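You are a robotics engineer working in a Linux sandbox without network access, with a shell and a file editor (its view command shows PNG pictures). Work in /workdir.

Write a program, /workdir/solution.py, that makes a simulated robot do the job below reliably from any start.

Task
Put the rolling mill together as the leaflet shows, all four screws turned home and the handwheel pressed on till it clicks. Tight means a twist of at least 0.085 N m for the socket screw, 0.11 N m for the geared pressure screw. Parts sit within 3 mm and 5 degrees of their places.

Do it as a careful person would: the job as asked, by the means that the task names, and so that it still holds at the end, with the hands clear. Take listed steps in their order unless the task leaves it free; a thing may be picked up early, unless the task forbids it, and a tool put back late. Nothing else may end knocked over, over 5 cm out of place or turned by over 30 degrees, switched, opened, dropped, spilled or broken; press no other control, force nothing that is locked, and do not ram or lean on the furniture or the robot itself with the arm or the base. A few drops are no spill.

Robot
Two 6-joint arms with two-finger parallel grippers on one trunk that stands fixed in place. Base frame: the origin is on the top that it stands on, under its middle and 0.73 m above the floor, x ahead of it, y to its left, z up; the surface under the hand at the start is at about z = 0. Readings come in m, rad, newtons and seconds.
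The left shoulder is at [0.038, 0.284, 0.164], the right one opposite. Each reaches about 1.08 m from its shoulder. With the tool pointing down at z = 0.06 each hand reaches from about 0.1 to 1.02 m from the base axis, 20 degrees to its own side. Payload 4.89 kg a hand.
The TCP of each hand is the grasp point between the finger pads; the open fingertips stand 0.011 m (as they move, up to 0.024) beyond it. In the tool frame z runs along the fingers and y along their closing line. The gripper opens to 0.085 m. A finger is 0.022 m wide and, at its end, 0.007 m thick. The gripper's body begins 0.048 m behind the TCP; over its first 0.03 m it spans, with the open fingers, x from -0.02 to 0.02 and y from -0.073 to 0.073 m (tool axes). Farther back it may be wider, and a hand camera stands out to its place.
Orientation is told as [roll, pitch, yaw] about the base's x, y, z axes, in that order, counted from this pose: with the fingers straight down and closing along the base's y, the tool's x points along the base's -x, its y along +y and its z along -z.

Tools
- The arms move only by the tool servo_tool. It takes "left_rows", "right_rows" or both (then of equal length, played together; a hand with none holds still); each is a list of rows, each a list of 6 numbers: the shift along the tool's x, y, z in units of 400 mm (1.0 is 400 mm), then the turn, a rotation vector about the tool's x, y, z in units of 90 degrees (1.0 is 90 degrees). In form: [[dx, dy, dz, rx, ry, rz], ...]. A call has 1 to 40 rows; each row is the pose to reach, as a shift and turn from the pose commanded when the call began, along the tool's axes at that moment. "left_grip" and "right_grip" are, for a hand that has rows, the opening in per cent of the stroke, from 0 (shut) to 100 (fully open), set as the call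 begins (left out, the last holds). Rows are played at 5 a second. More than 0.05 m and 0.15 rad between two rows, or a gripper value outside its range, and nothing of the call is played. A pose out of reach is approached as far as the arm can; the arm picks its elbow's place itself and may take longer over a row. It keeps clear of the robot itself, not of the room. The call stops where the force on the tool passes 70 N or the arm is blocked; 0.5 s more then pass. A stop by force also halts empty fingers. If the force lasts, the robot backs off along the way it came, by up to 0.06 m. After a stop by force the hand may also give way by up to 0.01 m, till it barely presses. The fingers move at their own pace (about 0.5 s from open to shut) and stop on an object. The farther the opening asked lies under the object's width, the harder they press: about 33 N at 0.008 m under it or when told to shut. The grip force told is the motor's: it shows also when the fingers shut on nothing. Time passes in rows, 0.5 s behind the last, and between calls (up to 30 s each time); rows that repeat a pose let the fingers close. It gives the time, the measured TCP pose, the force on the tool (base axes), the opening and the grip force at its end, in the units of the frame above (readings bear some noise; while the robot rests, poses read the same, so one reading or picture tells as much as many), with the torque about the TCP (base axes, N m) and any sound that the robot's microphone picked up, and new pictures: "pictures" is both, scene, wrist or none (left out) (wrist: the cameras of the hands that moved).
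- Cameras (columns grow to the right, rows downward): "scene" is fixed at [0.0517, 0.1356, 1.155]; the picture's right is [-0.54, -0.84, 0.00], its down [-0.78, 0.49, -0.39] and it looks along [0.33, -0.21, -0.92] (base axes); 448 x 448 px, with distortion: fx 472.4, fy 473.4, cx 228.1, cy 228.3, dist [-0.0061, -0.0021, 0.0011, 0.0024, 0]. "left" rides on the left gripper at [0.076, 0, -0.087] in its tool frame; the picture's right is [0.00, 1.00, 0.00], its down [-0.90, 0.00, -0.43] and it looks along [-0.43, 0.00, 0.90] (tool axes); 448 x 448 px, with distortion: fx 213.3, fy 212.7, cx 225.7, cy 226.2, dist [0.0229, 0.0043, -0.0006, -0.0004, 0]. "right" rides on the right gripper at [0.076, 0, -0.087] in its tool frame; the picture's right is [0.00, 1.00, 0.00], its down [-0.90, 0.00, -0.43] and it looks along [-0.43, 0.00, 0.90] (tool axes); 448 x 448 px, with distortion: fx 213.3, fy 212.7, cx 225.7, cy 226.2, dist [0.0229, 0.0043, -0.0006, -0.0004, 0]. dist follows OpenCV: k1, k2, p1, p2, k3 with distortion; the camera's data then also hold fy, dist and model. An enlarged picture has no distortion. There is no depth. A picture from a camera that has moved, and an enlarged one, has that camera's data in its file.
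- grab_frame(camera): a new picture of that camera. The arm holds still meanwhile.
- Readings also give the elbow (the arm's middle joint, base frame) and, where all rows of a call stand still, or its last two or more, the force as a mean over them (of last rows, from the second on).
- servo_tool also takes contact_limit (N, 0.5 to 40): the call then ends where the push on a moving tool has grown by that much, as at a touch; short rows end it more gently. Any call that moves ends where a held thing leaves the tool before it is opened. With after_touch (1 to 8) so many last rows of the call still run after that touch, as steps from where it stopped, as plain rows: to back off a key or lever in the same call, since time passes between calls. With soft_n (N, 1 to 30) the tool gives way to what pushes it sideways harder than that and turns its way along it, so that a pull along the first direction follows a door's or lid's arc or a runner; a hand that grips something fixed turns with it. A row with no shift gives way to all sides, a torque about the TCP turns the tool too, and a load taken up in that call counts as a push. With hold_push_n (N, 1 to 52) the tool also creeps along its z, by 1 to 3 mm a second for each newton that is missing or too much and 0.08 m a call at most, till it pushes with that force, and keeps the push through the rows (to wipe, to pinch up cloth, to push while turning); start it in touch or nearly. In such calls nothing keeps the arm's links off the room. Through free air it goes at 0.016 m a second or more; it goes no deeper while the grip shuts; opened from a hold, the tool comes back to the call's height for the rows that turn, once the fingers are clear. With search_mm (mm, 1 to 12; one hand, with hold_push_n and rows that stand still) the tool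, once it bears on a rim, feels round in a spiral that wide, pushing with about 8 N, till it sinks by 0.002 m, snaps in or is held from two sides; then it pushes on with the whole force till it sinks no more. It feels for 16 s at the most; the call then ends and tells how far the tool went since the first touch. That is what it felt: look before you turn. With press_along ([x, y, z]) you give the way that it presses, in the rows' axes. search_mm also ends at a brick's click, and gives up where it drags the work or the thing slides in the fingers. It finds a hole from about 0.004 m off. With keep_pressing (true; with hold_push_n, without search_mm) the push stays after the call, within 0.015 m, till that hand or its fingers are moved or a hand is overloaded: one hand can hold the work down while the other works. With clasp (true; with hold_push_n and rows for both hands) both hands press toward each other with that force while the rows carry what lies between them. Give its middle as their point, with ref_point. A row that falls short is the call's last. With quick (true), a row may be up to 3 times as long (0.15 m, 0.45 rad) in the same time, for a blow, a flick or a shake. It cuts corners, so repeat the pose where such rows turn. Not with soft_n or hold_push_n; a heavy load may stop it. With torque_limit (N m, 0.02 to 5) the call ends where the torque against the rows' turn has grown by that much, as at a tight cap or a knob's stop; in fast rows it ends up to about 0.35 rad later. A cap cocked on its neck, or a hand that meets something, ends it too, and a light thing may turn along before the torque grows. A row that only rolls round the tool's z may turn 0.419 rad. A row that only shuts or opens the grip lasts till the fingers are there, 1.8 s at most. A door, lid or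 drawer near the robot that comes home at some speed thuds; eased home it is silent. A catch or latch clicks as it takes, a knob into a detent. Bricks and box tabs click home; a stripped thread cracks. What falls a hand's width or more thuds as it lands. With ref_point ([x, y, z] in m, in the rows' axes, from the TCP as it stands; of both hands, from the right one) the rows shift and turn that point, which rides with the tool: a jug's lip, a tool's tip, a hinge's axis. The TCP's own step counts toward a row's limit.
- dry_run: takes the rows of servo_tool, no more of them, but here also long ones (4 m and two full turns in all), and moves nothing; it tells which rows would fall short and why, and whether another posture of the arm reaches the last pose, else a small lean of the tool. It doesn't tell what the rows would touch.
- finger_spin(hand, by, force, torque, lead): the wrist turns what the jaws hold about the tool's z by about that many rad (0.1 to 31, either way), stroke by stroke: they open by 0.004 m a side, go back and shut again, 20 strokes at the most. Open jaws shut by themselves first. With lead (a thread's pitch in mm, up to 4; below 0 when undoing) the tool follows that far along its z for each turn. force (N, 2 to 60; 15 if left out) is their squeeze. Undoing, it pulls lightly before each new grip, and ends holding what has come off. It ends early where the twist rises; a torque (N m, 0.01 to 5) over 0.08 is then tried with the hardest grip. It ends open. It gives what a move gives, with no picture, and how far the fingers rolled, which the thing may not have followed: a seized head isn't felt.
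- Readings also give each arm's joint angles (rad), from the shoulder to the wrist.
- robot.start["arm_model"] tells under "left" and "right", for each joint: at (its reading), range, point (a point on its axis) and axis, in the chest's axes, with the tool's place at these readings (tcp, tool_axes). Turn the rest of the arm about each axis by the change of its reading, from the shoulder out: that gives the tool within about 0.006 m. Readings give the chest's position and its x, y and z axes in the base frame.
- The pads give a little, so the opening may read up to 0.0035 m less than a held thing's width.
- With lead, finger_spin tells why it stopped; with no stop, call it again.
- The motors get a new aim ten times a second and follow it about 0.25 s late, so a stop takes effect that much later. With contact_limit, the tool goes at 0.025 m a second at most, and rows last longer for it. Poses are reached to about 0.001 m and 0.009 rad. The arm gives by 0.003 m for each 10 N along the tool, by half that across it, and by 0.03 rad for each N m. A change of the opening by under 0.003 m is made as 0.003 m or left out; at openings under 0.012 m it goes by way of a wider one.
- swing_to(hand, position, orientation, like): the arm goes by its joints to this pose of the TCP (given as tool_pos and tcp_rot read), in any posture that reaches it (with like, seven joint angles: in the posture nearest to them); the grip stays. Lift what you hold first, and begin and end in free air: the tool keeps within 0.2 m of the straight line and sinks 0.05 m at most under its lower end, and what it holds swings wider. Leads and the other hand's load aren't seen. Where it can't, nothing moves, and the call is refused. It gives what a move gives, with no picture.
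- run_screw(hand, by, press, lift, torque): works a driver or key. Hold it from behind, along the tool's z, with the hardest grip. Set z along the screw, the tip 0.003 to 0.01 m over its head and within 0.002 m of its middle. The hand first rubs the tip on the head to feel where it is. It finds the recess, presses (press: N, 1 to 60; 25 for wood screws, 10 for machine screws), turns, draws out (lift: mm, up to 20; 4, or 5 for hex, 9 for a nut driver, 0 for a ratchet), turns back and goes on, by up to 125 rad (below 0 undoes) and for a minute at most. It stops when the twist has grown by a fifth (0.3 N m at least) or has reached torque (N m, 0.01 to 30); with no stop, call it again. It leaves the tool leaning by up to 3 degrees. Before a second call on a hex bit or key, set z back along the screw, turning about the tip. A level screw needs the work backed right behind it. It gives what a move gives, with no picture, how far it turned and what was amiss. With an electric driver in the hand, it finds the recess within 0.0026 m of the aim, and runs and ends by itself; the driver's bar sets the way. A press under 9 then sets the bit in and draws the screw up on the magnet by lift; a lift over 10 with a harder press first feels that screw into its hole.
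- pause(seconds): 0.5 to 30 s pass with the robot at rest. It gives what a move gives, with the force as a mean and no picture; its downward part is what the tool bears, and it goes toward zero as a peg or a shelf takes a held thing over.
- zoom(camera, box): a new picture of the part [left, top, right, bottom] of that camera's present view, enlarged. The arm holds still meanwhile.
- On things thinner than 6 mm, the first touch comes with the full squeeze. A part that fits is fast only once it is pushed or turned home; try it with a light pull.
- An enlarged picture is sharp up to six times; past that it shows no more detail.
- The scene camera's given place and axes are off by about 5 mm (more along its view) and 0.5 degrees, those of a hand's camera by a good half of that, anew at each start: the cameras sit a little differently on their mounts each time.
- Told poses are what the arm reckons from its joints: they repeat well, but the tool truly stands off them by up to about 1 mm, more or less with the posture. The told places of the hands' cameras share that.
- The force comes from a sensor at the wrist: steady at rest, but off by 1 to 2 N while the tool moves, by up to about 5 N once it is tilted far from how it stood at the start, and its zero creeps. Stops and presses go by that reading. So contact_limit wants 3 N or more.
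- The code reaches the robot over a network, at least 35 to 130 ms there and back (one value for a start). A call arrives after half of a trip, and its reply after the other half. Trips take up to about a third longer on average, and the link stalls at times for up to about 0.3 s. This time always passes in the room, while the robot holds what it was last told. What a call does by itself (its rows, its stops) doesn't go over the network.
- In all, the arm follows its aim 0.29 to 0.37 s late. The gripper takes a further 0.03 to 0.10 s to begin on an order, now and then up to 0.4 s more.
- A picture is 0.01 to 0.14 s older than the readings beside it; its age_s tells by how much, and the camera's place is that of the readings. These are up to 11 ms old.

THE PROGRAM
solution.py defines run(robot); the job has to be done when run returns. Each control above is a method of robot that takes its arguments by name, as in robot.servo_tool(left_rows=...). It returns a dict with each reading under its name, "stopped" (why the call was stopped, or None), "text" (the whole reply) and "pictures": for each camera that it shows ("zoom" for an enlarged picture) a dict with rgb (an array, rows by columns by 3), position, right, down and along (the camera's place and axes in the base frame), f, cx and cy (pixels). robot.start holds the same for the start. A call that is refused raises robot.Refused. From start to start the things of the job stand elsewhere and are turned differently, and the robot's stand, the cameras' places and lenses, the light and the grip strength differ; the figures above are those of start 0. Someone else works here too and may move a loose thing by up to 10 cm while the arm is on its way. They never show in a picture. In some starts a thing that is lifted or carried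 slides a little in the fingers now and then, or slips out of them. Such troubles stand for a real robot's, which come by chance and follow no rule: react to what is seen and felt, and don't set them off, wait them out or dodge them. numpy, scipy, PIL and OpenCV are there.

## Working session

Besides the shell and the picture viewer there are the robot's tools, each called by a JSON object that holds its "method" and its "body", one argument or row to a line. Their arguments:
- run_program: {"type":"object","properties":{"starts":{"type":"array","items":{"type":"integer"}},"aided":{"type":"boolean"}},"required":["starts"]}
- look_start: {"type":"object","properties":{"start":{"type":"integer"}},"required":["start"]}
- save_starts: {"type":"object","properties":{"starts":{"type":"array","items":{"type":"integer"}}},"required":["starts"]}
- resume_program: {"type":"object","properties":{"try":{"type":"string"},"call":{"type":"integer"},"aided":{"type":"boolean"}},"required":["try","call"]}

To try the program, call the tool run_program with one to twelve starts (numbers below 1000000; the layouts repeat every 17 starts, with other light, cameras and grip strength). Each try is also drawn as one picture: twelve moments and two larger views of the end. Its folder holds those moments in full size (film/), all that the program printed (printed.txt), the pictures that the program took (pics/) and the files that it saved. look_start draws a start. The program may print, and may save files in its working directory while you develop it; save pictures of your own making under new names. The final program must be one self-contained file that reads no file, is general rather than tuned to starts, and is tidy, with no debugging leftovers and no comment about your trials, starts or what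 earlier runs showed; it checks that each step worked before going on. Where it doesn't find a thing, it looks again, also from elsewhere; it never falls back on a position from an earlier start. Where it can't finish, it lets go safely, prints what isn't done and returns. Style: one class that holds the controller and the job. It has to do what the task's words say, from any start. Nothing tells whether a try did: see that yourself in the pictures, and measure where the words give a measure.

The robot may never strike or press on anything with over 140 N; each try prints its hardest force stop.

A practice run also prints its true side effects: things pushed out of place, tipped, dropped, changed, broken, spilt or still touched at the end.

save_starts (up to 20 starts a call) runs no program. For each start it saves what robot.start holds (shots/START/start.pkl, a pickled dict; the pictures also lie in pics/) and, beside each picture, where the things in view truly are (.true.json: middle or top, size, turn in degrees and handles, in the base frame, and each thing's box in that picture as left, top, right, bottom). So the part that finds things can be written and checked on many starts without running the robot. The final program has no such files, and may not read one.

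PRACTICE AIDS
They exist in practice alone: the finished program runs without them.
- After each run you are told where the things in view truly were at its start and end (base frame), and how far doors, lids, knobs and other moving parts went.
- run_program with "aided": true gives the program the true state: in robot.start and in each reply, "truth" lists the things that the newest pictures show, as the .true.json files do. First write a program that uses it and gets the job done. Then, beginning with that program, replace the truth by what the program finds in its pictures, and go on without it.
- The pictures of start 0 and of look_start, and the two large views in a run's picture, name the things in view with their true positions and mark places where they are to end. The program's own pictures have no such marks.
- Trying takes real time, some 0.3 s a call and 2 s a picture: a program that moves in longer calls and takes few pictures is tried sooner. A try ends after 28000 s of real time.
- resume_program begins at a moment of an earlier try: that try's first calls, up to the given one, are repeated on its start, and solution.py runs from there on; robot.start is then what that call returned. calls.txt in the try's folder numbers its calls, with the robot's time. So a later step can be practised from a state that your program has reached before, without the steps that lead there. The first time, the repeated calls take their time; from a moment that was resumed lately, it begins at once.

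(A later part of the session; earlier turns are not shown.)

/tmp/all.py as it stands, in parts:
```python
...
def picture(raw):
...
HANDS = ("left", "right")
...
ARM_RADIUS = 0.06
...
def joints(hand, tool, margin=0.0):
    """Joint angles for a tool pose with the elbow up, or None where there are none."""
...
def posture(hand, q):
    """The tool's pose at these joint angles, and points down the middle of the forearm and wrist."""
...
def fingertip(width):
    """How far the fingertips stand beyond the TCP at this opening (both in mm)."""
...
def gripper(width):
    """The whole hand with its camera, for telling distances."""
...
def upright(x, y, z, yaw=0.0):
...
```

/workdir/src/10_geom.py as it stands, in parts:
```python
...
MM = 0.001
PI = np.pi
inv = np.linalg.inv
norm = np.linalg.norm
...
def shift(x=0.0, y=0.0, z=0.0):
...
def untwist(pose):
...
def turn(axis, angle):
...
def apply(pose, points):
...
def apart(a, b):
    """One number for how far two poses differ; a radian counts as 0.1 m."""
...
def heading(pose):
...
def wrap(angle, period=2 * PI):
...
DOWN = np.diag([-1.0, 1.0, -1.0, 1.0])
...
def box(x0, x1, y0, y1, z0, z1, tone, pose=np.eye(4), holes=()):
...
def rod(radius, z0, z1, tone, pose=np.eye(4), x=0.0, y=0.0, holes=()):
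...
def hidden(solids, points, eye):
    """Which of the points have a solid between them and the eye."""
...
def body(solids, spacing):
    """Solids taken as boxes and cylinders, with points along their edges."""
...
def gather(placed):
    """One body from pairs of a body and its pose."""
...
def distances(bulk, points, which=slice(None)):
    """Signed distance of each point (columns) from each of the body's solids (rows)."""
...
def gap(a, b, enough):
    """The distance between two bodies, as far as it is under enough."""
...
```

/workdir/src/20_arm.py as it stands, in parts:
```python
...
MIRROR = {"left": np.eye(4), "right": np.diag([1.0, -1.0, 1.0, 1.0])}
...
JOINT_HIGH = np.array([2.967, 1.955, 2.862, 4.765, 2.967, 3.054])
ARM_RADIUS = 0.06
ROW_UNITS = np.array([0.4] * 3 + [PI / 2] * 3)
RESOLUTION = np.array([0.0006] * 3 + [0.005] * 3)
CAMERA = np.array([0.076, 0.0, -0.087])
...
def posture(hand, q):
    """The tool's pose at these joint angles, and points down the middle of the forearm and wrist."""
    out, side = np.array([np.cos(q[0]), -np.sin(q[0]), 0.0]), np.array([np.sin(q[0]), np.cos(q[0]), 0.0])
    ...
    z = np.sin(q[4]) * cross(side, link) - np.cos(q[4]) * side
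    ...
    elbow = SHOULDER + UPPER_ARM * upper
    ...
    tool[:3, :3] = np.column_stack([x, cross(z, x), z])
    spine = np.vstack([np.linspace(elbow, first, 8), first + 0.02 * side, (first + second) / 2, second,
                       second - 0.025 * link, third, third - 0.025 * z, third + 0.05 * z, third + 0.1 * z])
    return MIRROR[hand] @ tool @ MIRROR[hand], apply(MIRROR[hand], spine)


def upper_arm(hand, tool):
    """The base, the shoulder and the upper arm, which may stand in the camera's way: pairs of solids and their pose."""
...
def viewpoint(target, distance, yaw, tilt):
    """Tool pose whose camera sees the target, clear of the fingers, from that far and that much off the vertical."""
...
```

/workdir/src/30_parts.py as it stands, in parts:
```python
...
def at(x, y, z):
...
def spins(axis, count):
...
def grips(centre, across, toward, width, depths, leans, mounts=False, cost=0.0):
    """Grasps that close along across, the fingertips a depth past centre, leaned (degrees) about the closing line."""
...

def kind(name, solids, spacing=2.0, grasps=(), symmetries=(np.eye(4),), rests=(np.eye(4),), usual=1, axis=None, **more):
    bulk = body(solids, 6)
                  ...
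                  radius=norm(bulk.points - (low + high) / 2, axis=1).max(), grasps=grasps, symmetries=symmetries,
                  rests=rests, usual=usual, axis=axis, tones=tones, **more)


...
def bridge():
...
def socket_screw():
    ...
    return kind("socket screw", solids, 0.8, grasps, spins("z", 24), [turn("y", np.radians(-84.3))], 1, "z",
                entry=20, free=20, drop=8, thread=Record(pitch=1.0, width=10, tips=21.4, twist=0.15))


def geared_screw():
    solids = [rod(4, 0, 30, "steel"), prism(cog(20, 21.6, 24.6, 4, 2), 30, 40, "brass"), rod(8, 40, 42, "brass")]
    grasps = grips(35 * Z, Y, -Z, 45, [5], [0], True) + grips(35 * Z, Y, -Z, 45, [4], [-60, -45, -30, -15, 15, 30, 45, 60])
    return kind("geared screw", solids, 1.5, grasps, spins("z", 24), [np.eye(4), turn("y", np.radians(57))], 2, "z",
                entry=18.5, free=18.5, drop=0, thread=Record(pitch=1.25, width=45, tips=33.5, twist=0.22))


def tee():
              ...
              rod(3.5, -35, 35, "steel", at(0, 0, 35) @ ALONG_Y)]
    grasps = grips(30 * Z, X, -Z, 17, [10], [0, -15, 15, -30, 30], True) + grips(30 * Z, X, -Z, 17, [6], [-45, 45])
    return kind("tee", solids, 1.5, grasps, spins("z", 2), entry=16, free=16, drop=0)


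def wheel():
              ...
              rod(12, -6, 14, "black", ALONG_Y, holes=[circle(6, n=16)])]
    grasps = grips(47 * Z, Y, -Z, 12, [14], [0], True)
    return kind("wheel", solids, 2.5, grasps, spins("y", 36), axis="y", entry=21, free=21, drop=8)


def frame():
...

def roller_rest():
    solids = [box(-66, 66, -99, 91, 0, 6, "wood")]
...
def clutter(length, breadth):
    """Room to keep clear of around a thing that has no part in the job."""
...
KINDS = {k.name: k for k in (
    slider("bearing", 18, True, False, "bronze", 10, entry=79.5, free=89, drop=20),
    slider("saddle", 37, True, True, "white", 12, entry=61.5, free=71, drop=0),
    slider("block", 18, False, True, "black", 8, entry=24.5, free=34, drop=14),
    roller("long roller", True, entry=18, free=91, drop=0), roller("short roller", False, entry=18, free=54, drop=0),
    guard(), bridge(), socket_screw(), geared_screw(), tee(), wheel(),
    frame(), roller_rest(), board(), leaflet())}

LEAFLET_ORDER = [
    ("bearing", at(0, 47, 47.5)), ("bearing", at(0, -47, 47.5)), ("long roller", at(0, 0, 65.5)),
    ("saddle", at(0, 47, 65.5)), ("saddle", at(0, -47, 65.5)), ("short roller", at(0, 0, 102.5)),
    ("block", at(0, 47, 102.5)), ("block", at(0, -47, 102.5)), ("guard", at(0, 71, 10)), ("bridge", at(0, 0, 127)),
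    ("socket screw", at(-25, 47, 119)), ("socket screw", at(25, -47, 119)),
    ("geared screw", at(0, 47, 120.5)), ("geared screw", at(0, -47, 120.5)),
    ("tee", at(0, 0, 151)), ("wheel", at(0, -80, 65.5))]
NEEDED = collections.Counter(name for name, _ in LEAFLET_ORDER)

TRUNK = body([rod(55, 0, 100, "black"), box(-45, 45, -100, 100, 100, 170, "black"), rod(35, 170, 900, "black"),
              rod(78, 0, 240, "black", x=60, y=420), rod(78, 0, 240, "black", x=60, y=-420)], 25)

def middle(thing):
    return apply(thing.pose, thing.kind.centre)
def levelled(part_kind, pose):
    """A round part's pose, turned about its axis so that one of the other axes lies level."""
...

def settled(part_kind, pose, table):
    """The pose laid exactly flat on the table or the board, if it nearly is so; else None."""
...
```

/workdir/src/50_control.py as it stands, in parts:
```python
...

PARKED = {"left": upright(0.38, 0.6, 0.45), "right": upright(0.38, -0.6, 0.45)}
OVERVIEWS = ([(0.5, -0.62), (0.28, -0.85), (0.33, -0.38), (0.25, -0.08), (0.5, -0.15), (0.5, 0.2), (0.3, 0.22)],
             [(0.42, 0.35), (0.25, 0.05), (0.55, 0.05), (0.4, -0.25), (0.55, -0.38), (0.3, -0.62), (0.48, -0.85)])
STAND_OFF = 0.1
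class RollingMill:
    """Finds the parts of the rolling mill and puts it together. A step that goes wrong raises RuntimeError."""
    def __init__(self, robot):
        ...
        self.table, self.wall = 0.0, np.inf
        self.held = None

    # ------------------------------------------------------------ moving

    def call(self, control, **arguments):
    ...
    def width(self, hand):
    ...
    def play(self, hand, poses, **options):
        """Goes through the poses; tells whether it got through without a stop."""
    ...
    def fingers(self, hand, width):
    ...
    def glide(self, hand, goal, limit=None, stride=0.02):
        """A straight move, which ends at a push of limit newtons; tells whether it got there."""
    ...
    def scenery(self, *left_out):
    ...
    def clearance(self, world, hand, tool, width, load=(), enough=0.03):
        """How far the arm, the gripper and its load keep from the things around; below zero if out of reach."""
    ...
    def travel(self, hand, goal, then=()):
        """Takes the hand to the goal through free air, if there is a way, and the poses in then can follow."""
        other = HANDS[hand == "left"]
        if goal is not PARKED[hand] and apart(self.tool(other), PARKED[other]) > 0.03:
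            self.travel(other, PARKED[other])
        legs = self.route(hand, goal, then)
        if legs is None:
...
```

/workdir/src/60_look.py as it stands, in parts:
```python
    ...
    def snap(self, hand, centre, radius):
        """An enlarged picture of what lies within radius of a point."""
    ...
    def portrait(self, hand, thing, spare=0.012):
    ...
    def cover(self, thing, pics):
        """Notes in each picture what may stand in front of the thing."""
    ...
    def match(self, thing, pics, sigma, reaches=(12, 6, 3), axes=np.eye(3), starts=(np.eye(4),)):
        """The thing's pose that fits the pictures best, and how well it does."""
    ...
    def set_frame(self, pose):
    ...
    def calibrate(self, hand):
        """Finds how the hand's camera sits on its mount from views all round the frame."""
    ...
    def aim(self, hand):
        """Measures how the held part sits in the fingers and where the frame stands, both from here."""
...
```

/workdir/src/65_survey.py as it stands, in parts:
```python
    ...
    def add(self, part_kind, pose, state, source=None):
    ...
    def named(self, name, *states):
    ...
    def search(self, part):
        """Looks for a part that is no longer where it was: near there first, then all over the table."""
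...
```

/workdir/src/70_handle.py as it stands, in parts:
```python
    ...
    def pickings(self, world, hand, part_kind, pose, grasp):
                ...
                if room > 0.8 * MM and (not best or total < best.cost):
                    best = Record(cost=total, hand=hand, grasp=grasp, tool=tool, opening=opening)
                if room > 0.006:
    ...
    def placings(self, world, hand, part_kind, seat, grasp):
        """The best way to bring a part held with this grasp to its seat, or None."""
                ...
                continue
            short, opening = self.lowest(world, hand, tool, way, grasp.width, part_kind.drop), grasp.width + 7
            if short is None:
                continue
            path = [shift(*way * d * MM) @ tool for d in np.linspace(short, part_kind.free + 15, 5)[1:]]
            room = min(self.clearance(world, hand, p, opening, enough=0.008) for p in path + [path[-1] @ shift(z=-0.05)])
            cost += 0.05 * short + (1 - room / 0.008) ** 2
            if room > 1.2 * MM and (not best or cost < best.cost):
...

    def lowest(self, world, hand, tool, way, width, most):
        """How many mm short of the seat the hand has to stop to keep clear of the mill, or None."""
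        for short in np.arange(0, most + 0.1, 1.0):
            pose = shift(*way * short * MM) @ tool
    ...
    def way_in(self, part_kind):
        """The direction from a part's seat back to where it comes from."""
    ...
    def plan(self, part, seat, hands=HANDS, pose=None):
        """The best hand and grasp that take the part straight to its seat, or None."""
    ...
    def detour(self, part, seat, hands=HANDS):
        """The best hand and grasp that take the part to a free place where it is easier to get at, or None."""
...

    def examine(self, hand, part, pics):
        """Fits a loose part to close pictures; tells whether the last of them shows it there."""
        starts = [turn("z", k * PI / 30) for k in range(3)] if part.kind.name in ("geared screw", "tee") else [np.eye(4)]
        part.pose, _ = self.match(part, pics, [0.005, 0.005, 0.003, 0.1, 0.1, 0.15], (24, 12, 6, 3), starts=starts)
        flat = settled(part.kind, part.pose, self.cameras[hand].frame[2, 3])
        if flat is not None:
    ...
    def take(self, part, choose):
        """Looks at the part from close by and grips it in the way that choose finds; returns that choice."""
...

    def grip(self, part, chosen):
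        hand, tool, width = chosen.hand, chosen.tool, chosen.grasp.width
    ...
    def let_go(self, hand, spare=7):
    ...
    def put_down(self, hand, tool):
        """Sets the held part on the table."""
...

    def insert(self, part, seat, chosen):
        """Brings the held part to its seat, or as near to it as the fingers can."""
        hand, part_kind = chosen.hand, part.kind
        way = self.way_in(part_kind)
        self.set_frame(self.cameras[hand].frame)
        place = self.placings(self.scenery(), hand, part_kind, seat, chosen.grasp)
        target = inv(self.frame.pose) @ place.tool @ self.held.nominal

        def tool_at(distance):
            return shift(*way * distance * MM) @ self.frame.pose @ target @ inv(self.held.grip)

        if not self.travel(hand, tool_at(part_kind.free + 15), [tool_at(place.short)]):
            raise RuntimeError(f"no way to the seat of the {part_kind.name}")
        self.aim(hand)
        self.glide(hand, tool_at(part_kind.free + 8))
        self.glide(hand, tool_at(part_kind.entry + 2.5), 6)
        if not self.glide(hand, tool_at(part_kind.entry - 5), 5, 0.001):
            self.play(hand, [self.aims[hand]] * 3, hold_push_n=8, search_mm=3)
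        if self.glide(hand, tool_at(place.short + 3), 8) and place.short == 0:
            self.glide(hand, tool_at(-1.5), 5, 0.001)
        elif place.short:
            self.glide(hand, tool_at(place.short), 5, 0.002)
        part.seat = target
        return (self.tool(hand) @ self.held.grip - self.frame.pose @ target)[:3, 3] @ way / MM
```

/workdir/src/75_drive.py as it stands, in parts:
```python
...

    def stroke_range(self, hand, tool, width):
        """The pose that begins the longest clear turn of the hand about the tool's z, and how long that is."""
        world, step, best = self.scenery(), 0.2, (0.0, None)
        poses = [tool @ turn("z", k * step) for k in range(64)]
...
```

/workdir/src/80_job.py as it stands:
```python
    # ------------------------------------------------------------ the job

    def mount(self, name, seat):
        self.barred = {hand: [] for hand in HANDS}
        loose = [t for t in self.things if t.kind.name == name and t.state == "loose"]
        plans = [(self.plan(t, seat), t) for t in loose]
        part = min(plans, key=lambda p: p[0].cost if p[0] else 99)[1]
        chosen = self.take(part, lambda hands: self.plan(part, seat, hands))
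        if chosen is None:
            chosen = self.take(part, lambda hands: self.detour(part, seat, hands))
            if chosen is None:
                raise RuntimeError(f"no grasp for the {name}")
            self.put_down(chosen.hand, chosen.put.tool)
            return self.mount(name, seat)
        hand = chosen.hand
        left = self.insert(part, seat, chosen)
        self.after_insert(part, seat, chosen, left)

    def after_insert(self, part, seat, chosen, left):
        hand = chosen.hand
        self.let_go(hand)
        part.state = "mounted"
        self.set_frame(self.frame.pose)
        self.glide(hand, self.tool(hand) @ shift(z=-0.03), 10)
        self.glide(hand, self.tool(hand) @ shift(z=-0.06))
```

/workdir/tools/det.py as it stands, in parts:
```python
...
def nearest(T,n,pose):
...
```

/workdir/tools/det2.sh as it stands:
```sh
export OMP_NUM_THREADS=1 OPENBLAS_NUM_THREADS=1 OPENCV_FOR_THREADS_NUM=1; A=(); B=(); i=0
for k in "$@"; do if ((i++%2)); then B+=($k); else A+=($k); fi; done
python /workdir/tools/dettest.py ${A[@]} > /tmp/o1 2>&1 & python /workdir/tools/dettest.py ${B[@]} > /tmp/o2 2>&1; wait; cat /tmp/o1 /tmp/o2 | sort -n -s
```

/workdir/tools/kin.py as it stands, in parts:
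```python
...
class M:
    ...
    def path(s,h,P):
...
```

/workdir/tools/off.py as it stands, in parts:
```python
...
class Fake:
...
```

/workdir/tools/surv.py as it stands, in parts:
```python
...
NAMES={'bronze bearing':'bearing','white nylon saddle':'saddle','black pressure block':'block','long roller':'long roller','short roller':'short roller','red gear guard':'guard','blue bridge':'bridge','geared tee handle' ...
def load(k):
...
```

```bash
cd /workdir && python - <<'E'
s=open('src/30_parts.py').read()
s=s.replace('''def roller_rest():''','''def bridged_frame():
    lifted = [Record(**vars(s) | dict(pose=at(0, 0, 127) @ s.pose, back=s.back @ at(0, 0, -127))) for s in bridge().solids]
    return kind("bridged frame", frame().solids + lifted, 2.0)


def roller_rest():''')
s=s.replace("frame(), roller_rest(),","frame(), bridged_frame(), roller_rest(),")
s=s.replace('''thread=Record(pitch=1.0, width=10, tips=21.4, twist=0.15))''','''thread=Record(pitch=1.0, width=10, tips=21.4, start=5.2, twist=0.14))''')
s=s.replace('''entry=18.5, free=18.5, drop=0, thread=Record(pitch=1.25, width=45, tips=33.5, twist=0.22))''','''entry=17, free=17, drop=0, thread=Record(pitch=1.25, width=45, tips=32, start=8.0, twist=0.3))''')
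s=s.replace("at(0, 47, 120.5)","at(0, 47, 122)").replace("at(0, -47, 120.5)","at(0, -47, 122)")
s=s.replace("usual=1, axis=None, **more):","usual=1, axis=None, thread=None,\n         **more):").replace("usual=usual, axis=axis,","usual=usual, axis=axis, thread=thread,")
open('src/30_parts.py','w').write(s)

s=open('src/70_handle.py').read()
s=s.replace('''            short, opening = self.lowest(world, hand, tool, way, grasp.width, part_kind.drop), grasp.width + 7
''','''            short, opening = self.lowest(world, hand, tool, way, grasp.width, part_kind), grasp.width + 7
''')
s=s.replace('''    def lowest(self, world, hand, tool, way, width, most):
        """How many mm short of the seat the hand has to stop to keep clear of the mill, or None."""
        for short in np.arange(0, most + 0.1, 1.0):''','''    def lowest(self, world, hand, tool, way, width, part_kind):
        """How many mm short of the seat the hand has to stop to keep clear of the mill, or None."""
        first = part_kind.thread.start if part_kind.thread else 0.0
        for short in np.arange(first, max(first, part_kind.drop) + 0.1, 1.0):''')
s=s.replace('''        flat = settled(''','''        part.source = None
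        flat = settled(''')
i=s.index('    def insert(')
s=s[:i]+'''    def insert(self, part, seat, chosen):
        """Brings the held part to its seat, or as near to it as the fingers can; tells how many mm it falls short of that."""
        hand, part_kind = chosen.hand, part.kind
        way = self.way_in(part_kind)
        self.set_frame(self.cameras[hand].frame)
        place = self.placings(self.scenery(), hand, part_kind, seat, chosen.grasp)
        if place is None:
            raise RuntimeError(f"no room at the seat of the {part_kind.name}")
        part.seat = inv(self.frame.pose) @ place.tool @ self.held.nominal

        def tool_at(distance):
            return shift(*way * distance * MM) @ self.frame.pose @ part.seat @ inv(self.held.grip)

        def left():
            return (self.tool(hand) - tool_at(place.short))[:3, 3] @ way / MM

        if not self.travel(hand, tool_at(part_kind.free + 15), [tool_at(place.short)]):
            raise RuntimeError(f"no way to the seat of the {part_kind.name}")
        for _ in range(3):
            self.aim(hand)
            self.glide(hand, tool_at(part_kind.free + 8))
            self.glide(hand, tool_at(part_kind.entry + 2.5), 6)
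            if not self.glide(hand, tool_at(part_kind.entry - 5), 5, 0.001):
                self.play(hand, [self.aims[hand]] * 3, hold_push_n=8, search_mm=3,
                          press_along=(-way @ self.aims[hand][:3, :3]).tolist())
            aside = untwist(inv(tool_at(place.short + left())) @ self.tool(hand))[:3] * (left() < part_kind.entry - place.short)
            if self.glide(hand, tool_at(min(place.short + 3, place.short + left())) @ shift(*aside * (norm(aside) > MM)), 8):
                touches = place.short == 0 or (part_kind.thread and part_kind.drop == 0)
                self.glide(hand, shift(*-way * (left() + 2.5 * touches) * MM) @ self.aims[hand], 5, 0.001)
            if left() < 2.5:
                return left()
            self.glide(hand, shift(*way * (part_kind.free + 15 - place.short - left()) * MM) @ self.aims[hand], 20)
        raise RuntimeError(f"the {part_kind.name} does not go in")

'''
open('src/70_handle.py','w').write(s)

s=open('src/75_drive.py').read().lstrip('\n')
s=s.rstrip()+'''

    def height_over_seat(self, hand, part):
        """How many mm short of its seat a picture shows the part, and how well it shows it at all."""
        self.set_frame(self.cameras[hand].frame)
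        pic = self.snap(hand, middle(part), max(0.05, part.kind.radius + 0.01))
        self.set_frame(self.match(self.frame, [pic], [0.001, 0.001, 0.001, 0, 0, 0], (6, 3))[0])
        way, pic = self.way_in(part.kind), self.portrait(hand, part, 0.008)
        along = inv(part.pose)[:3, :3] @ way
        starts = [shift(*along * d * MM) @ spin for d in (0, 4, 9) for spin in phases(part.kind)]
        sigma = 0.0004 + 0.003 * np.abs(way)
        pose, score = self.match(part, [pic], [*sigma, 0.01, 0.01, 0.03], (12, 6, 3), starts=starts)
        return (apply(pose, part.kind.centre) - middle(part)) @ way / MM, score

    def drive(self, hand, part):
        """Turns a screw that stands in its hole home with the fingers, stroke by stroke."""
        thread = part.kind.thread
        opening = thread.width + 6

        def over(height):
            point = apply(self.frame.pose @ part.seat, [0, 0, (thread.tips + fingertip(thread.width) + height) * MM])
            return upright(*point)

        begin, span = self.stroke_range(hand, over(0), opening, part)
        if span < 1:
            raise RuntimeError(f"no room to turn the {part.kind.name}")
        turned = inv(over(0)) @ begin
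        self.fingers(hand, opening)
        if not self.travel(hand, over(35) @ turned, [begin]):
            raise RuntimeError(f"no way to the {part.kind.name}")
        self.height_over_seat(hand, part)
        if not self.glide(hand, over(0) @ turned, 5):
            self.glide(hand, over(35) @ turned)
            raise RuntimeError(f"the fingers don't get round the {part.kind.name}")
        rolled = 0.0
        while rolled < 2 * PI * (thread.start + 4) / thread.pitch:
            self.fingers(hand, 0)
            if abs(self.width(hand) - thread.width) > 3:
                break
            free = self.roll(hand, span, 0.4, torque_limit=0.08)
            angle = (heading(begin) - heading(self.aims[hand]) + 0.5) % (2 * PI) - 0.5
            self.fingers(hand, opening)
            self.roll(hand, -angle, 0.4)
            rolled += max(angle, 1.0)
            if not free and self.tighten(hand, thread, opening):
                break
        self.fingers(hand, opening)
        self.glide(hand, over(45) @ turned)

    def tighten(self, hand, thread, opening):
        """Gives a screw that has begun to bind its last, slow turn; tells whether it came to a stop."""
        self.fingers(hand, 0)
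        before = heading(self.aims[hand])
        stopped = not self.roll(hand, 1.0, 0.04, torque_limit=thread.twist)
        if stopped:
            self.roll(hand, 0.25, 0.04, torque_limit=0.3)
        angle = wrap(before - heading(self.aims[hand]))
        self.fingers(hand, opening)
        if not stopped:
            self.roll(hand, -angle, 0.4)
        return stopped

    def press_wheel(self, wheel):
        """Pushes the handwheel's hub along its shaft with the fingertips; tells whether it clicked."""
        world, way = self.scenery(wheel), self.way_in(wheel.kind)
        for hand, lean, roll in itertools.product(HANDS[::-1], (0.8, 0.6, 1.0), (PI / 2, -PI / 2)):
            tool = self.frame.pose @ wheel.seat[:, 3:] * [0, 0, 0, 1] + self.frame.pose @ turn("x", lean) @ turn("z", roll) @ DOWN * [1, 1, 1, 0]
            corner = tool[:3, :3] @ [11 * np.sign(tool[2, 0]), 0, fingertip(14)]
            tool = shift(*(6 * way - corner) * MM) @ tool
            start = shift(*way * 0.03) @ tool
            if min(self.clearance(world, hand, pose, 14) for pose in (tool, start)) > 3 * MM:
                self.fingers(hand, 14)
                if self.travel(hand, start, [tool]):
                    self.glide(hand, shift(*-way * 0.003) @ tool, 4)
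                    self.glide(hand, shift(*-way * 0.014) @ tool, 38, 0.001)
                    self.glide(hand, start)
                    return
        raise RuntimeError("no way to press the wheel")

'''
s=s.replace("def stroke_range(self, hand, tool, width):","def stroke_range(self, hand, tool, width, screw):").replace("world, step, best = self.scenery(), 0.2","world, step, best = self.scenery(screw), 0.2")
open('src/75_drive.py','w').write(s)

s=open('src/30_parts.py').read()
s=s.replace('''def settled(''','''def phases(part_kind):
    """Turns that are worth trying when a gear's teeth are to be laid on a picture."""
    return [turn("z", k * PI / 30) for k in range(3)] if part_kind.name in ("geared screw", "tee") else [np.eye(4)]


def settled(''')
open('src/30_parts.py','w').write(s)
s=open('src/70_handle.py').read()
s=s.replace('''        starts = [turn("z", k * PI / 30) for k in range(3)] if part.kind.name in ("geared screw", "tee") else [np.eye(4)]
''','''        starts = phases(part.kind)
        if part.kind.name == "socket screw":
            part.pose, centre = levelled(part.kind, part.pose), shift(*part.kind.centre)
            starts = [centre @ turn("x", flip) @ turn("y", tilt) @ inv(centre) for flip in (0, PI) for tilt in (0, -0.4, 0.4)]
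''')
open('src/70_handle.py','w').write(s)

open('src/80_job.py','w').write('''    # ------------------------------------------------------------ the job

    def fetch(self, name, seat):
        """Takes a part of this kind in a grasp that can bring it to the seat, by way of a free place if need be."""
        for part in self.named(name, "lost"):
            self.search(part)
        if not self.named(name, "loose"):
            raise RuntimeError(f"no {name} was found")
        plans = [(self.plan(part, seat), part) for part in self.named(name, "loose")]
        part = min(plans, key=lambda plan: plan[0].cost if plan[0] else 99)[1]
        for _ in range(3):
            chosen = self.take(part, lambda hands: self.plan(part, seat, hands))
            if chosen:
                return part, chosen
            chosen = self.take(part, lambda hands: self.detour(part, seat, hands))
            if chosen is None:
                break
            self.put_down(chosen.hand, chosen.put.tool)
        raise RuntimeError(f"the fingers find no hold on the {name}")

    def mount(self, name, seat):
        part, chosen = self.fetch(name, seat)
        hand = chosen.hand
        self.insert(part, seat, chosen)
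        self.let_go(hand)
        part.state = "mounted"
        self.set_frame(self.frame.pose)
        away = -self.aims[hand][:3, 2] if name == "wheel" else Z
        self.glide(hand, shift(*away * 0.03) @ self.aims[hand], 10)
        self.glide(hand, shift(*away * 0.04) @ self.aims[hand])
        self.height_over_seat(hand, part)
        if part.kind.thread:
            self.drive(hand, part)
            self.height_over_seat(hand, part)
        elif name == "wheel":
            self.press_wheel(part)
        elif name == "bridge":
            self.things.remove(part)
            self.frame.kind = KINDS["bridged frame"]
''')
s=open('src/50_control.py').read()
s=s.replace("        self.held = None\n\n    # ---","        self.held = None\n        self.barred = {hand: [] for hand in HANDS}\n\n    # ---")
open('src/50_control.py','w').write(s)
s=open('src/80_job.py').read()
s=s.replace("self.things.remove(part)","self.things = [t for t in self.things if t is not part]")
open('src/80_job.py','w').write(s)
E
cat > tools/plantest.py <<'E'
exec(open('/workdir/tools/det.py').read())
def scene(k):
    L,wall,bare,outline=pickle.load(open(f'/tmp/st{k}.pkl','rb')); T=pickle.load(open(f'/tmp/sv{k}.pkl','rb'))[1]
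    m=RollingMill(Fake(k)); m.wall,m.bare,m.outline=wall,bare,outline
    for n,p,st in L:
        if isinstance(n,tuple): m.add(clutter(*n),p,st); continue
        if n in NEEDED and nearest(T,n,p)[0]>0.02: continue
        m.add(KINDS[n],p,st)
    for t in T:
        n=NAMES.get(t['name'])
        if n in NEEDED and all(norm(middle(o)-t['centre'])>0.02 for o in m.named(n)):
            m.add(KINDS[n],shift(*t['centre'])@turn('z',np.radians(t['yaw']+90))@shift(*-KINDS[n].centre),'loose')
    m.frame=m.named('frame')[0]
    for h in HANDS: m.aims[h]=PARKED[h]
    m.cameras['right'].frame=m.frame.pose
    return m,T
if __name__=='__main__':
  for k in map(int,sys.argv[1:]):
    m,T=scene(k); out=[]; t0=time.time()
    for name,seat in LEAFLET_ORDER:
        plans=[(m.plan(p,seat),p) for p in m.named(name,'loose')]
        c,part=min(plans,key=lambda p:p[0].cost if p[0] else 99); tag=''
        if c is None:
            c=m.detour(part,seat); tag='*'
        out.append(name[:3]+tag+(f'{c.hand[0]}{c.cost:.1f}' if c else f' NONE{(middle(part)*1000).round().astype(int).tolist()}'))
        if c: m.cameras[c.hand].frame=m.frame.pose
        part.state,part.seat='mounted',seat; m.set_frame(m.frame.pose)
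    print(k,'%.0fs'%(time.time()-t0),' '.join(out),flush=True)
E
sed 's/dettest/plantest/g' tools/det2.sh > tools/plan2.sh; time bash tools/plan2.sh 0 1 2 3 4 5 6 7 8 9 10 11 12 13 14 15 16
```

```text
0 27s bear0.3 bea*l1.1 lonr0.2 sadl0.1 sadr0.2 shor0.2 blol0.7 blor0.6 gual0.1 bril0.1 socr4.5 soc*l3.6 geal0.5 gea*l0.2 teer1.1 whel0.7
1 18s bear0.7 bear0.6 lonr2.9 sadr0.3 sad*r3.0 shor1.1 blo*l0.1 blo*r1.9 guar0.2 bri*r1.5 socr3.8 soc* NONE[458, -612, 4] gea*l0.2 gea*r0.5 teer0.1 whe* NONE[480, -678, 53]
2 22s bear0.3 bear0.3 lonr0.2 sadr0.1 sad*l1.2 shor0.2 blor0.7 blor0.6 guar0.2 bril0.2 socr4.4 soc*l3.6 geal0.5 geal0.8 teel0.7 whel0.7
3 8s bear0.4 bea* NONE[680, 253, 9] lonr0.6 sadr0.2 sadr0.6 shor0.1 blor0.7 blor0.6 guar0.2 bri*l2.0 soc*l0.2 soc*l0.1 geal0.5 gear0.8 teel0.2 whel0.8
4 22s bear0.3 bear0.7 lonr0.3 sadr0.1 sad*l0.7 shol0.2 blor0.7 blor2.2 guar0.2 bril0.1 soc* NONE[514, -402, 4] soc* NONE[487, -397, 4] geal0.5 gear0.5 tee*r2.1 whe* NONE[480, -477, 53]
5 22s bear0.3 bear1.3 lonr0.3 sadr0.1 sadr0.4 shor0.2 blor0.7 blo*l0.8 gual0.1 bril1.2 socl4.0 soc* NONE[438, -685, 4] gear1.4 gea*l0.6 tee* NONE[432, -375, 21] whe* NONE[481, -476, 53]
6 19s bear1.7 bea*l3.0 lonl0.2 sadr0.1 sadr1.2 shol0.2 blol0.7 blo*l0.1 gual0.2 bri*r1.8 socl4.1 soc*r2.1 gear0.5 gear0.7 teer0.2 whe* NONE[483, -581, 53]
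7 20s bear0.3 bea*r1.2 lonr0.2 sadr0.1 sadr0.2 shor0.2 blor1.1 blo*r1.3 gua*r0.2 brir1.3 socl5.3 soc*l3.6 geal0.5 gear1.6 teer0.5 whel0.7
8 9s bear0.3 bear0.3 lonr0.2 sadr0.1 sadr0.1 shor0.2 blor0.7 blor0.6 guar0.2 bril1.8 socl5.9 soc*l3.5 gear0.5 gea*l0.3 teer1.1 whel0.8
9 22s bear0.3 bear0.3 lonr0.1 sadr0.1 sadr0.2 shor0.1 blor0.7 blor1.6 gua*l0.8 bril0.1 soc*r4.3 soc*r3.5 geal0.5 gear1.2 teer0.1 whel0.7
10 20s bear0.5 bear1.0 lonr0.9 sadr0.1 sad*l0.1 shol0.2 blol0.7 blor0.6 gual0.1 bri*r3.5 socr5.2 soc*r3.4 geal0.5 gear0.8 teer1.5 whe* NONE[481, -577, 53]
11 11s bear0.3 bea*r1.1 lonr0.2 sadr0.2 sadr0.2 shor0.2 blor0.7 blor0.9 guar0.2 bri* NONE[257, -376, 20] soc*l0.8 soc*l5.7 geal0.5 geal0.5 teer0.9 whel0.7
12 19s bear0.3 bea*r0.1 lonr0.2 sadr1.1 sad*l0.9 shor0.2 blol0.7 blo*l1.1 gual0.1 bril0.1 soc*l2.6 soc*l1.7 geal0.5 gea*l0.2 tee* NONE[105, -293, 21] whel0.8
13 21s bear0.3 bea*l1.0 lonr0.2 sadl0.1 sad* NONE[644, 158, 18] shor0.2 blol0.7 blol0.6 gual0.2 bri*r2.0 soc*r3.5 soc* NONE[472, -370, 10] geal0.7 gea*r0.2 teer0.6 whel0.7
14 14s bear0.3 bea*l0.5 lonr0.2 sadl0.1 sadl0.1 shor0.2 blor0.7 blor0.6 gual0.2 brir2.1 socl3.9 soc*l2.9 geal0.5 gea*l0.3 teer0.3 whel0.8
15 10s bear1.1 bea*r0.1 lonr0.2 sadr0.1 sad* NONE[703, 247, 18] shor0.2 blor0.7 blo* NONE[671, 174, 9] guar0.2 bril2.6 socr5.6 soc*l1.4 geal0.5 gear1.2 teel0.8 whel0.8
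16 26s bear0.3 bea*l1.5 lonr0.1 sadl0.1 sadl0.1 shor0.1 blor0.7 blol0.7 gual0.1 bri* NONE[236, -292, 20] soc*l3.4 soc*l2.0 gea*r0.4 gea*l0.2 teer0.7 whel0.7
real	3m0.276s
user	5m9.146s
sys	0m1.518s
```

```bash
cd /workdir && python - <<'E'
s=open('src/30_parts.py').read()
s=s.replace('''    grasps = grips(47 * Z, Y, -Z, 12, [14], [0], True)
''','''    grasps = grips(42 * Z, Y, -Z, 12, [10], [0, -30, 30, -45, 45, -60, 60, -75, 75], True)
''').replace('spins("y", 36), axis="y", entry=21, free=21, drop=8)','spins("y", 24), axis="y", entry=21, free=21, drop=4)')
s=s.replace('''    grasps = grips(35 * Z, Y, -Z, 45, [5], [0], True) + grips(35 * Z, Y, -Z, 45, [4], [-60, -45, -30, -15, 15, 30, 45, 60])
''','''    grasps = grips(35 * Z, Y, -Z, 45, [5], [0, -15, 15, -30, 30, -45, 45, -60, 60], True)
''')
open('src/30_parts.py','w').write(s)
E
cat > tools/why.py <<'E'
__name__='x'; exec(open('/workdir/tools/plantest.py').read())
import collections
def limit(m,part,hand,tool,w):
    q=joints(hand,tool,0.04)
    if q is None: return -1,'ik'
    sp=posture(hand,q)[1]; mv=gather([(gripper(round(w)),tool)]); R=[(m.wall-sp[:,0].max()-ARM_RADIUS,'arm-wall'),(sp[:,2].min()-ARM_RADIUS,'arm-table'),(m.wall-mv.points[:,0].max(),'wall'),(mv.points[:,2].min()+.001,'table')]
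    for n,b in [('trunk',TRUNK)]+[(t.kind.name,gather([(t.kind.bulk,t.pose)])) for t in m.things if t is not part]:
        R+=[(distances(b,sp).min()-ARM_RADIUS,'arm-'+n),(gap(mv,b,0.01),n)]
    return min(R)
for a in sys.argv[1:]:
    k,n,x,y=a.split(':'); m,T=scene(int(k)); part=min((t for t in m.things if t.kind.name.startswith(n)),key=lambda t:norm(middle(t)[:2]*1000-[float(x),float(y)]))
    for name,seat in LEAFLET_ORDER:
        if name==part.kind.name: 
            o=[t for t in m.named(name,'loose') if t is not part]
            if o: o[0].state,o[0].seat='mounted',seat
            break
        p=m.named(name,'loose')[0]; p.state,p.seat='mounted',seat
    m.set_frame(m.frame.pose); R=[]; pose=levelled(part.kind,part.pose)
    for h in HANDS:
        for g in part.kind.grasps:
            for s in part.kind.symmetries:
                tool=pose@s@g.pose
                if tool[2,2]<-0.3 and joints(h,tool,0.1) is not None and apply(tool, gripper(g.width).points)[:, 2].min() > 0.9 * MM:
                    if len(R)>1500: break
                    r=min(limit(m,part,h,tool@shift(z=-d),g.width+7) for d in (0,0.04,0.1)); R.append((round(r[0]*1000,1),r[1],h[0],tool[:3,2].round(2).tolist(),g.width))
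    print(a,len(R),'yaw %.0f'%np.degrees(heading(part.pose)),collections.Counter(r[1] for r in R).most_common(4)); 
    for r in sorted(R,reverse=True)[:3]: print('   ',r)
E
export OMP_NUM_THREADS=1; (python tools/why.py 3:bear:680:253 13:sad:644:158 15:sad:703:247 15:blo:671:174 > /tmp/o1 2>&1 & python tools/why.py 11:bri:257:-376 16:bri:236:-292 5:tee:432:-375 12:tee:105:-293 >/tmp/o2 2>&1; wait); cat /tmp/o1 /tmp/o2 | sed 's/np.float64//g'
```

```text
3:bear:680:253 184 yaw 167 [('arm-leaflet', 83), ('leaflet', 76), ('arm-wall', 10), ('ik', 10)]
    ((0.5), 'wall', 'l', [0.0, 0.0, -1.0], 34)
    ((0.5), 'wall', 'l', [0.0, 0.0, -1.0], 34)
    ((0.5), 'wall', 'l', [0.0, 0.0, -1.0], 34)
13:sad:644:158 704 yaw 138 [('leaflet', 224), ('arm-wall', 156), ('arm-leaflet', 108), ('ik', 72)]
    ((-6.7), 'arm-leaflet', 'l', [0.0, 0.0, -1.0], 34)
    ((-6.7), 'arm-leaflet', 'l', [0.0, 0.0, -1.0], 34)
    ((-6.7), 'arm-leaflet', 'l', [0.0, 0.0, -1.0], 34)
15:sad:703:247 452 yaw 143 [('arm-leaflet', 190), ('arm-wall', 146), ('wall', 78), ('ik', 24)]
    ((-6.0), 'arm-leaflet', 'l', [0.21, -0.15, -0.97], 31)
    ((-6.0), 'arm-leaflet', 'l', [0.21, -0.15, -0.97], 31)
    ((-6.0), 'arm-leaflet', 'l', [0.21, -0.15, -0.97], 31)
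15:blo:671:174 256 yaw 147 [('arm-leaflet', 69), ('arm-wall', 62), ('leaflet', 48), ('arm-guard', 34)]
    ((-3.5), 'leaflet', 'l', [0.22, -0.14, -0.97], 31)
    ((-3.5), 'leaflet', 'l', [0.22, -0.14, -0.97], 31)
    ((-4.0), 'leaflet', 'l', [0.22, -0.14, -0.97], 31)
11:bri:257:-376 56 yaw 122 [('board', 44), ('arm-trunk', 8), ('trunk', 4)]
    ((0.9), 'board', 'r', [-0.22, -0.14, -0.97], 32)
    ((0.9), 'board', 'r', [-0.22, -0.14, -0.97], 32)
    ((0.9), 'board', 'r', [-0.22, -0.14, -0.97], 32)
16:bri:236:-292 28 yaw 17 [('board', 24), ('ik', 4)]
    ((0.9), 'board', 'l', [0.08, -0.25, -0.97], 32)
    ((0.9), 'board', 'l', [0.08, -0.25, -0.97], 32)
    ((0.9), 'board', 'l', [-0.08, 0.25, -0.97], 32)
5:tee:432:-375 44 yaw 16 [('arm-geared screw', 20), ('arm-bridge', 8), ('wheel', 6), ('bridge', 4)]
    ((-2.5), 'wheel', 'r', [-0.14, 0.48, -0.87], 17)
    ((-2.5), 'wheel', 'r', [-0.14, 0.48, -0.87], 17)
    ((-4.5), 'wheel', 'r', [-0.07, 0.25, -0.97], 17)
12:tee:105:-293 28 yaw -118 [('trunk', 20), ('arm-trunk', 8)]
    ((-4.8), 'trunk', 'l', [0.23, -0.12, -0.97], 17)
    ((-4.8), 'trunk', 'l', [0.23, -0.12, -0.97], 17)
    ((-4.8), 'trunk', 'l', [0.23, -0.12, -0.97], 17)
```

```bash
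cd /workdir && python - <<'E'
s=open('src/20_arm.py').read()
s=s.replace("ARM_RADIUS = 0.06\n","ARM_RADIUS = 0.047\n")
s=s.replace('''    spine = np.vstack([np.linspace(elbow, first, 8), first + 0.02 * side, (first + second) / 2, second,
                       second - 0.025 * link, third, third - 0.025 * z, third + 0.05 * z, third + 0.1 * z])''','''    spine = np.vstack([np.linspace(elbow, first, 13), np.linspace(first + 0.02 * side, second, 6),
                       np.linspace(second - 0.02 * link, third, 5), np.linspace(third - 0.02 * z, third + 0.1 * z, 5)])''')
open('src/20_arm.py','w').write(s)
s=open('src/30_parts.py').read()
i=s.index('TRUNK = body'); j=s.index('def middle')
s=s[:i]+'''TRUNK = body([rod(55, 0, 100, "black"), box(-45, 45, -100, 100, 100, 170, "black"), rod(35, 170, 900, "black")]
             + [rod(radius, 0, top, "black", x=60, y=y) for y in (-420, 420) for radius, top in ((77, 20), (64, 245))], 20)


'''+s[j:]
s=s.replace('''    grasps = grips(30 * Z, X, -Z, 17, [10], [0, -15, 15, -30, 30], True) + grips(30 * Z, X, -Z, 17, [6], [-45, 45])
''','''    grasps = grips(30 * Z, X, -Z, 17, [10], [0, -15, 15, -30, 30], True) + grips(30 * Z, X, -Z, 17, [6], [-45, 45, -60, 60])
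    for angle in np.radians([-50, -25, 25, 50]):
        across = np.array([np.cos(angle), np.sin(angle), 0])
        grasps += grips(5 * Z, across, -Z, 45, [3], [0], cost=1.0) + grips(5 * Z, across, -Z, 45, [-2], [-30, -15, 15, 30], cost=1.5)
''')
open('src/30_parts.py','w').write(s)

s=open('src/50_control.py').read()
s=s.replace('''PARKED = {"left": upright(0.38, 0.6, 0.45), "right": upright(0.38, -0.6, 0.45)}
''','''PARKING = {hand: [upright(0.38, 0.6 * side, 0.45), upright(0.22, 0.82 * side, 0.45)] for hand, side in zip(HANDS, (1, -1))}
''')
s=s.replace('''        other = HANDS[hand == "left"]
        if goal is not PARKED[hand] and apart(self.tool(other), PARKED[other]) > 0.03:
            self.travel(other, PARKED[other])
        legs''','''        if not any(goal is place for place in PARKING[hand]):
            self.park(HANDS[hand == "left"], [goal, *then][-1][:3, 3])
        legs''')
s=s.rstrip()+'''

    def park(self, hand, point):
        """Takes the idle hand aside, so that its shoulder too is out of the way of the other's work at this point."""
        def merit(place):
            shoulder = apply(upper_arm(hand, place)[1][1], -0.16 * MIRROR[hand][1, 1] * Y)
            return min(norm((shoulder - point)[:2]), 0.27) - 0.01 * apart(self.tool(hand), place)

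        place = max(PARKING[hand], key=merit)
        if apart(self.tool(hand), place) > 0.03:
            self.travel(hand, place)

'''
open('src/50_control.py','w').write(s)

s=open('src/70_handle.py').read()
i=s.index('    def examine('); j=s.index('    def grip(')
s=s[:i]+'''    def in_sight(self, part, tool):
        """The share of the part that a hand's camera would see from this pose of the tool."""
        eye = Record(pose=shift(*apply(tool, CAMERA)), own=[])
        self.cover(part, [eye])
        points = apply(part.pose, part.kind.bulk.points[::len(part.kind.bulk.points) // 40 + 1]) + 0.002 * Z
        covered = [hidden(solids, apply(inv(pose), points), apply(inv(pose), eye.pose[:3, 3])) for solids, pose in eye.covers]
        return 1 - np.any(covered, axis=0).mean()

    def side_view(self, hand, part, others):
        """A close picture of the part from another side than from the other poses of the tool."""
        def direction(tool):
            ray = apply(tool, CAMERA) - middle(part)
            return ray / norm(ray)

        near, options = joints(hand, others[-1] if others else self.tool(hand)), []
        for distance, yaw, tilt in itertools.product((0.2, 0.28), np.arange(12) * PI / 6, (0.0, 0.3, 0.6)):
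            view = viewpoint(middle(part), distance + part.kind.radius / 2, yaw, tilt)
            q = joints(hand, view, 0.1)
            if q is not None:
                parallax = min([norm(direction(view) - direction(other)) for other in others] + [0.45])
                options.append((0.3 * norm(q - near) + 8 * (distance - parallax) + 5 * (1 - self.in_sight(part, view)), view))
        world = self.scenery()
        for _, view in sorted(options, key=lambda o: o[0]):
            if self.clearance(world, hand, view, self.width(hand)) > 0.015 and self.travel(hand, view):
                return self.portrait(hand, part, 0.015)
        raise RuntimeError(f"no close view of the {part.kind.name}")

    def examine(self, hand, part, pics):
        """Fits a loose part to close pictures; tells whether they show it there."""
        starts = phases(part.kind)
        if part.kind.name == "socket screw":
            part.pose, centre = levelled(part.kind, part.pose), shift(*part.kind.centre)
            starts = [centre @ turn("x", flip) @ turn("y", tilt) @ inv(centre) for flip in (0, PI) for tilt in (0, -0.4, 0.4)]
        part.pose, score = self.match(part, pics, [0.005, 0.005, 0.003, 0.1, 0.1, 0.15], (24, 12, 6, 3), starts=starts)
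        part.source = None
        flat = settled(part.kind, part.pose, self.cameras[hand].frame[2, 3])
        if flat is not None:
            part.pose = flat
            part.pose, score = self.match(part, pics, [0.002, 0.002, 0, 0, 0, 0.03], (6, 3))
        if self.in_sight(part, pics[-1].own[0][1]) > 0.8:
            part.pose, score = self.match(part, pics[-1:], [0.002, 0.002, 0, 0, 0, 0.03], (6, 3))
        return score > 0.25

    def take(self, part, choose):
        """Looks at the part from close by and grips it in the way that choose finds; returns that choice."""
        pics, chosen = [], choose(HANDS)
        for _ in range(10):
            hand = chosen.hand if chosen else pics[0].hand if pics else HANDS[int(middle(part)[1] < 0)]
            if self.cameras[hand].frame is None:
                self.calibrate(hand)
            pics = [pic for pic in pics if pic.hand == hand]
            over = [chosen.tool @ shift(z=-STAND_OFF)] if chosen else []
            if len(pics) > 1 and (not chosen or apart(self.tool(hand), over[0]) < 0.04):
                break
            if chosen and abs(self.width(hand) - chosen.opening) > 3:
                self.fingers(hand, chosen.opening)
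            over = [pose for pose in over if self.in_sight(part, pose) > 0.8]
            while len(pics) + len(over) < 2:
                pics.append(self.side_view(hand, part, [pic.own[0][1] for pic in pics] + over))
            if chosen:
                if not self.travel(hand, chosen.tool @ shift(z=-STAND_OFF), [chosen.tool, shift(z=0.04) @ chosen.tool]):
                    self.barred[hand].append(chosen.tool)
                    chosen = choose(HANDS)
                    continue
                pics.append(self.portrait(hand, part))
            if not self.examine(hand, part, pics):
                part.state = "lost"
                raise RuntimeError(f"the {part.kind.name} is not where it was")
            chosen = choose([hand]) or choose(HANDS)
        else:
            chosen = None
        if chosen:
            self.grip(part, chosen)
        return chosen

'''+s[j:]
s=s.replace("best = Record(cost=total, hand=hand, grasp=grasp, tool=tool, opening=opening)","best = Record(cost=total, hand=hand, grasp=grasp, tool=tool, opening=opening, put=None)")
s=s.replace('''            path = [shift(*way * d * MM) @ tool for d in np.linspace(short, part_kind.free + 15, 5)[1:]]
            room = min(self.clearance(world, hand, p, opening, enough=0.008) for p in path + [path[-1] @ shift(z=-0.05)])
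''','''            path = [shift(*way * d * MM) @ tool for d in np.linspace(short, part_kind.free + 15, 5)]
            path += [path[-1] @ shift(z=-0.05)] + [path[0] @ shift(z=-d) for d in (0.03, 0.07) if part_kind.name == "wheel"]
            room = min(self.clearance(world, hand, p, opening, enough=0.008) for p in path[1:])
''')
open('src/70_handle.py','w').write(s)

s=open('src/75_drive.py').read()
i=s.index('    def press_wheel')
s=s[:i]+'''    def press_wheel(self, wheel):
        """Pushes the handwheel's hub along its shaft with the fingertips, one on either side of the shaft."""
        world, way = self.scenery(wheel), self.way_in(wheel.kind)
        for hand, lean, roll in itertools.product(HANDS[::-1], (0.8, 0.6, 0.45), (PI / 2, -PI / 2)):
            tool = self.frame.pose @ turn("x", lean) @ turn("z", roll) @ DOWN
            upper_edge = tool[:3, :3] @ [11 * np.sign(tool[2, 0]), 0, fingertip(14)]
            tool[:3, 3] = wheel.pose[:3, 3] + (6 * way - upper_edge) * MM
            start = shift(*way * 0.03) @ tool
            if min(self.clearance(world, hand, pose, 14) for pose in (tool, start)) > 3 * MM:
                self.fingers(hand, 14)
                if self.travel(hand, start, [tool]):
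                    self.glide(hand, shift(*-way * 0.003) @ tool, 4)
                    self.glide(hand, shift(*-way * 0.014) @ tool, 38, 0.001)
                    self.glide(hand, start)
                    return hand
        raise RuntimeError("no way to press the wheel")

'''
open('src/75_drive.py','w').write(s)

s=open('src/80_job.py').read()
i=s.index('        for _ in range(3):'); j=s.index('    def mount')
s=s[:i]+'''        for _ in range(3):
            chosen = self.take(part, lambda hands: self.plan(part, seat, hands) or self.detour(part, seat, hands))
            if chosen is None:
                break
            if chosen.put is None:
                return part, chosen
            self.put_down(chosen.hand, chosen.put.tool)
        raise RuntimeError(f"the fingers find no hold on the {name}")

'''+s[j:]
s=s.replace("            self.press_wheel(part)\n","            self.height_over_seat(self.press_wheel(part), part)\n")
open('src/80_job.py','w').write(s)
E
sed -i 's/PARKED\[h\]/PARKING[h][0]/' tools/plantest.py; time bash tools/plan2.sh 1 3 4 5 6 10 12 13 15 16
```

```text
1 10s bear0.7 bear0.6 lonr2.9 sadr0.3 sad*r3.0 shor1.1 blo*l0.1 blo*r1.9 guar0.2 bri*r1.5 socr3.8 soc* NONE[458, -612, 4] geal1.2 gear1.4 teer0.1 wher1.1
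3 16s bear0.4 bea* NONE[680, 253, 9] lonr0.2 sadr0.1 sadr0.1 shor0.1 blor0.7 blor0.6 guar0.2 bri*l2.0 soc*l0.1 soc*l0.1 geal0.5 gear0.8 teel0.2 wher1.1
4 12s bear0.3 bear0.7 lonr0.3 sadr0.1 sad*l0.7 shol0.2 blor0.7 blor2.2 guar0.2 bril0.1 soc* NONE[514, -402, 4] soc* NONE[487, -397, 4] geal0.5 gear0.5 tee*r2.1 wher1.0
5 14s bear0.3 bear1.3 lonr0.3 sadr0.1 sadr0.4 shor0.2 blor0.7 blo*l0.8 gual0.1 bril1.2 socl4.0 soc* NONE[438, -685, 4] gear1.1 geal1.9 tee*r4.0 wher1.0
6 11s bear1.7 bea*l2.4 lonl0.2 sadr0.1 sadr1.2 shol0.2 blol0.7 blo*l0.1 gual0.2 bri*r1.6 socl4.0 soc*r5.5 gear0.5 gear0.7 teer0.2 wher1.1
10 16s bear0.5 bear1.0 lonr0.9 sadr0.1 sad*l0.1 shol0.2 blol0.7 blor0.6 gual0.1 bri*r3.5 socr5.1 soc*r3.5 geal0.5 gear0.8 teer1.5 wher1.1
12 23s bear0.3 bea*r0.1 lonr0.2 sadr1.1 sad*l0.9 shor0.2 blol0.7 blo*l1.1 gual0.1 bril0.1 soc*l2.6 soc*l1.7 geal0.5 geal0.5 teel0.2 wher1.0
13 27s bear0.3 bea*l1.0 lonr0.2 sadl0.1 sad* NONE[644, 158, 18] shor0.2 blol0.7 blol0.6 gual0.2 bri*r2.0 soc*r3.5 soc* NONE[472, -370, 10] geal0.5 gear0.9 teer0.6 wher1.1
15 17s bear1.1 bea*r0.1 lonr0.2 sadr0.1 sad* NONE[703, 247, 18] shor0.2 blor0.7 blo* NONE[671, 174, 9] guar0.2 bril1.9 socr5.6 soc*l0.6 geal0.5 geal0.9 teel0.8 wher1.1
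16 33s bear0.3 bea*l1.5 lonr0.1 sadl0.1 sadl0.1 shor0.1 blor0.7 blol0.7 gual0.1 bri* NONE[236, -292, 20] soc*l3.4 soc*l2.0 gear1.6 geal1.6 teer0.7 wher1.1
real	1m47.070s
user	2m59.766s
sys	0m0.800s
```

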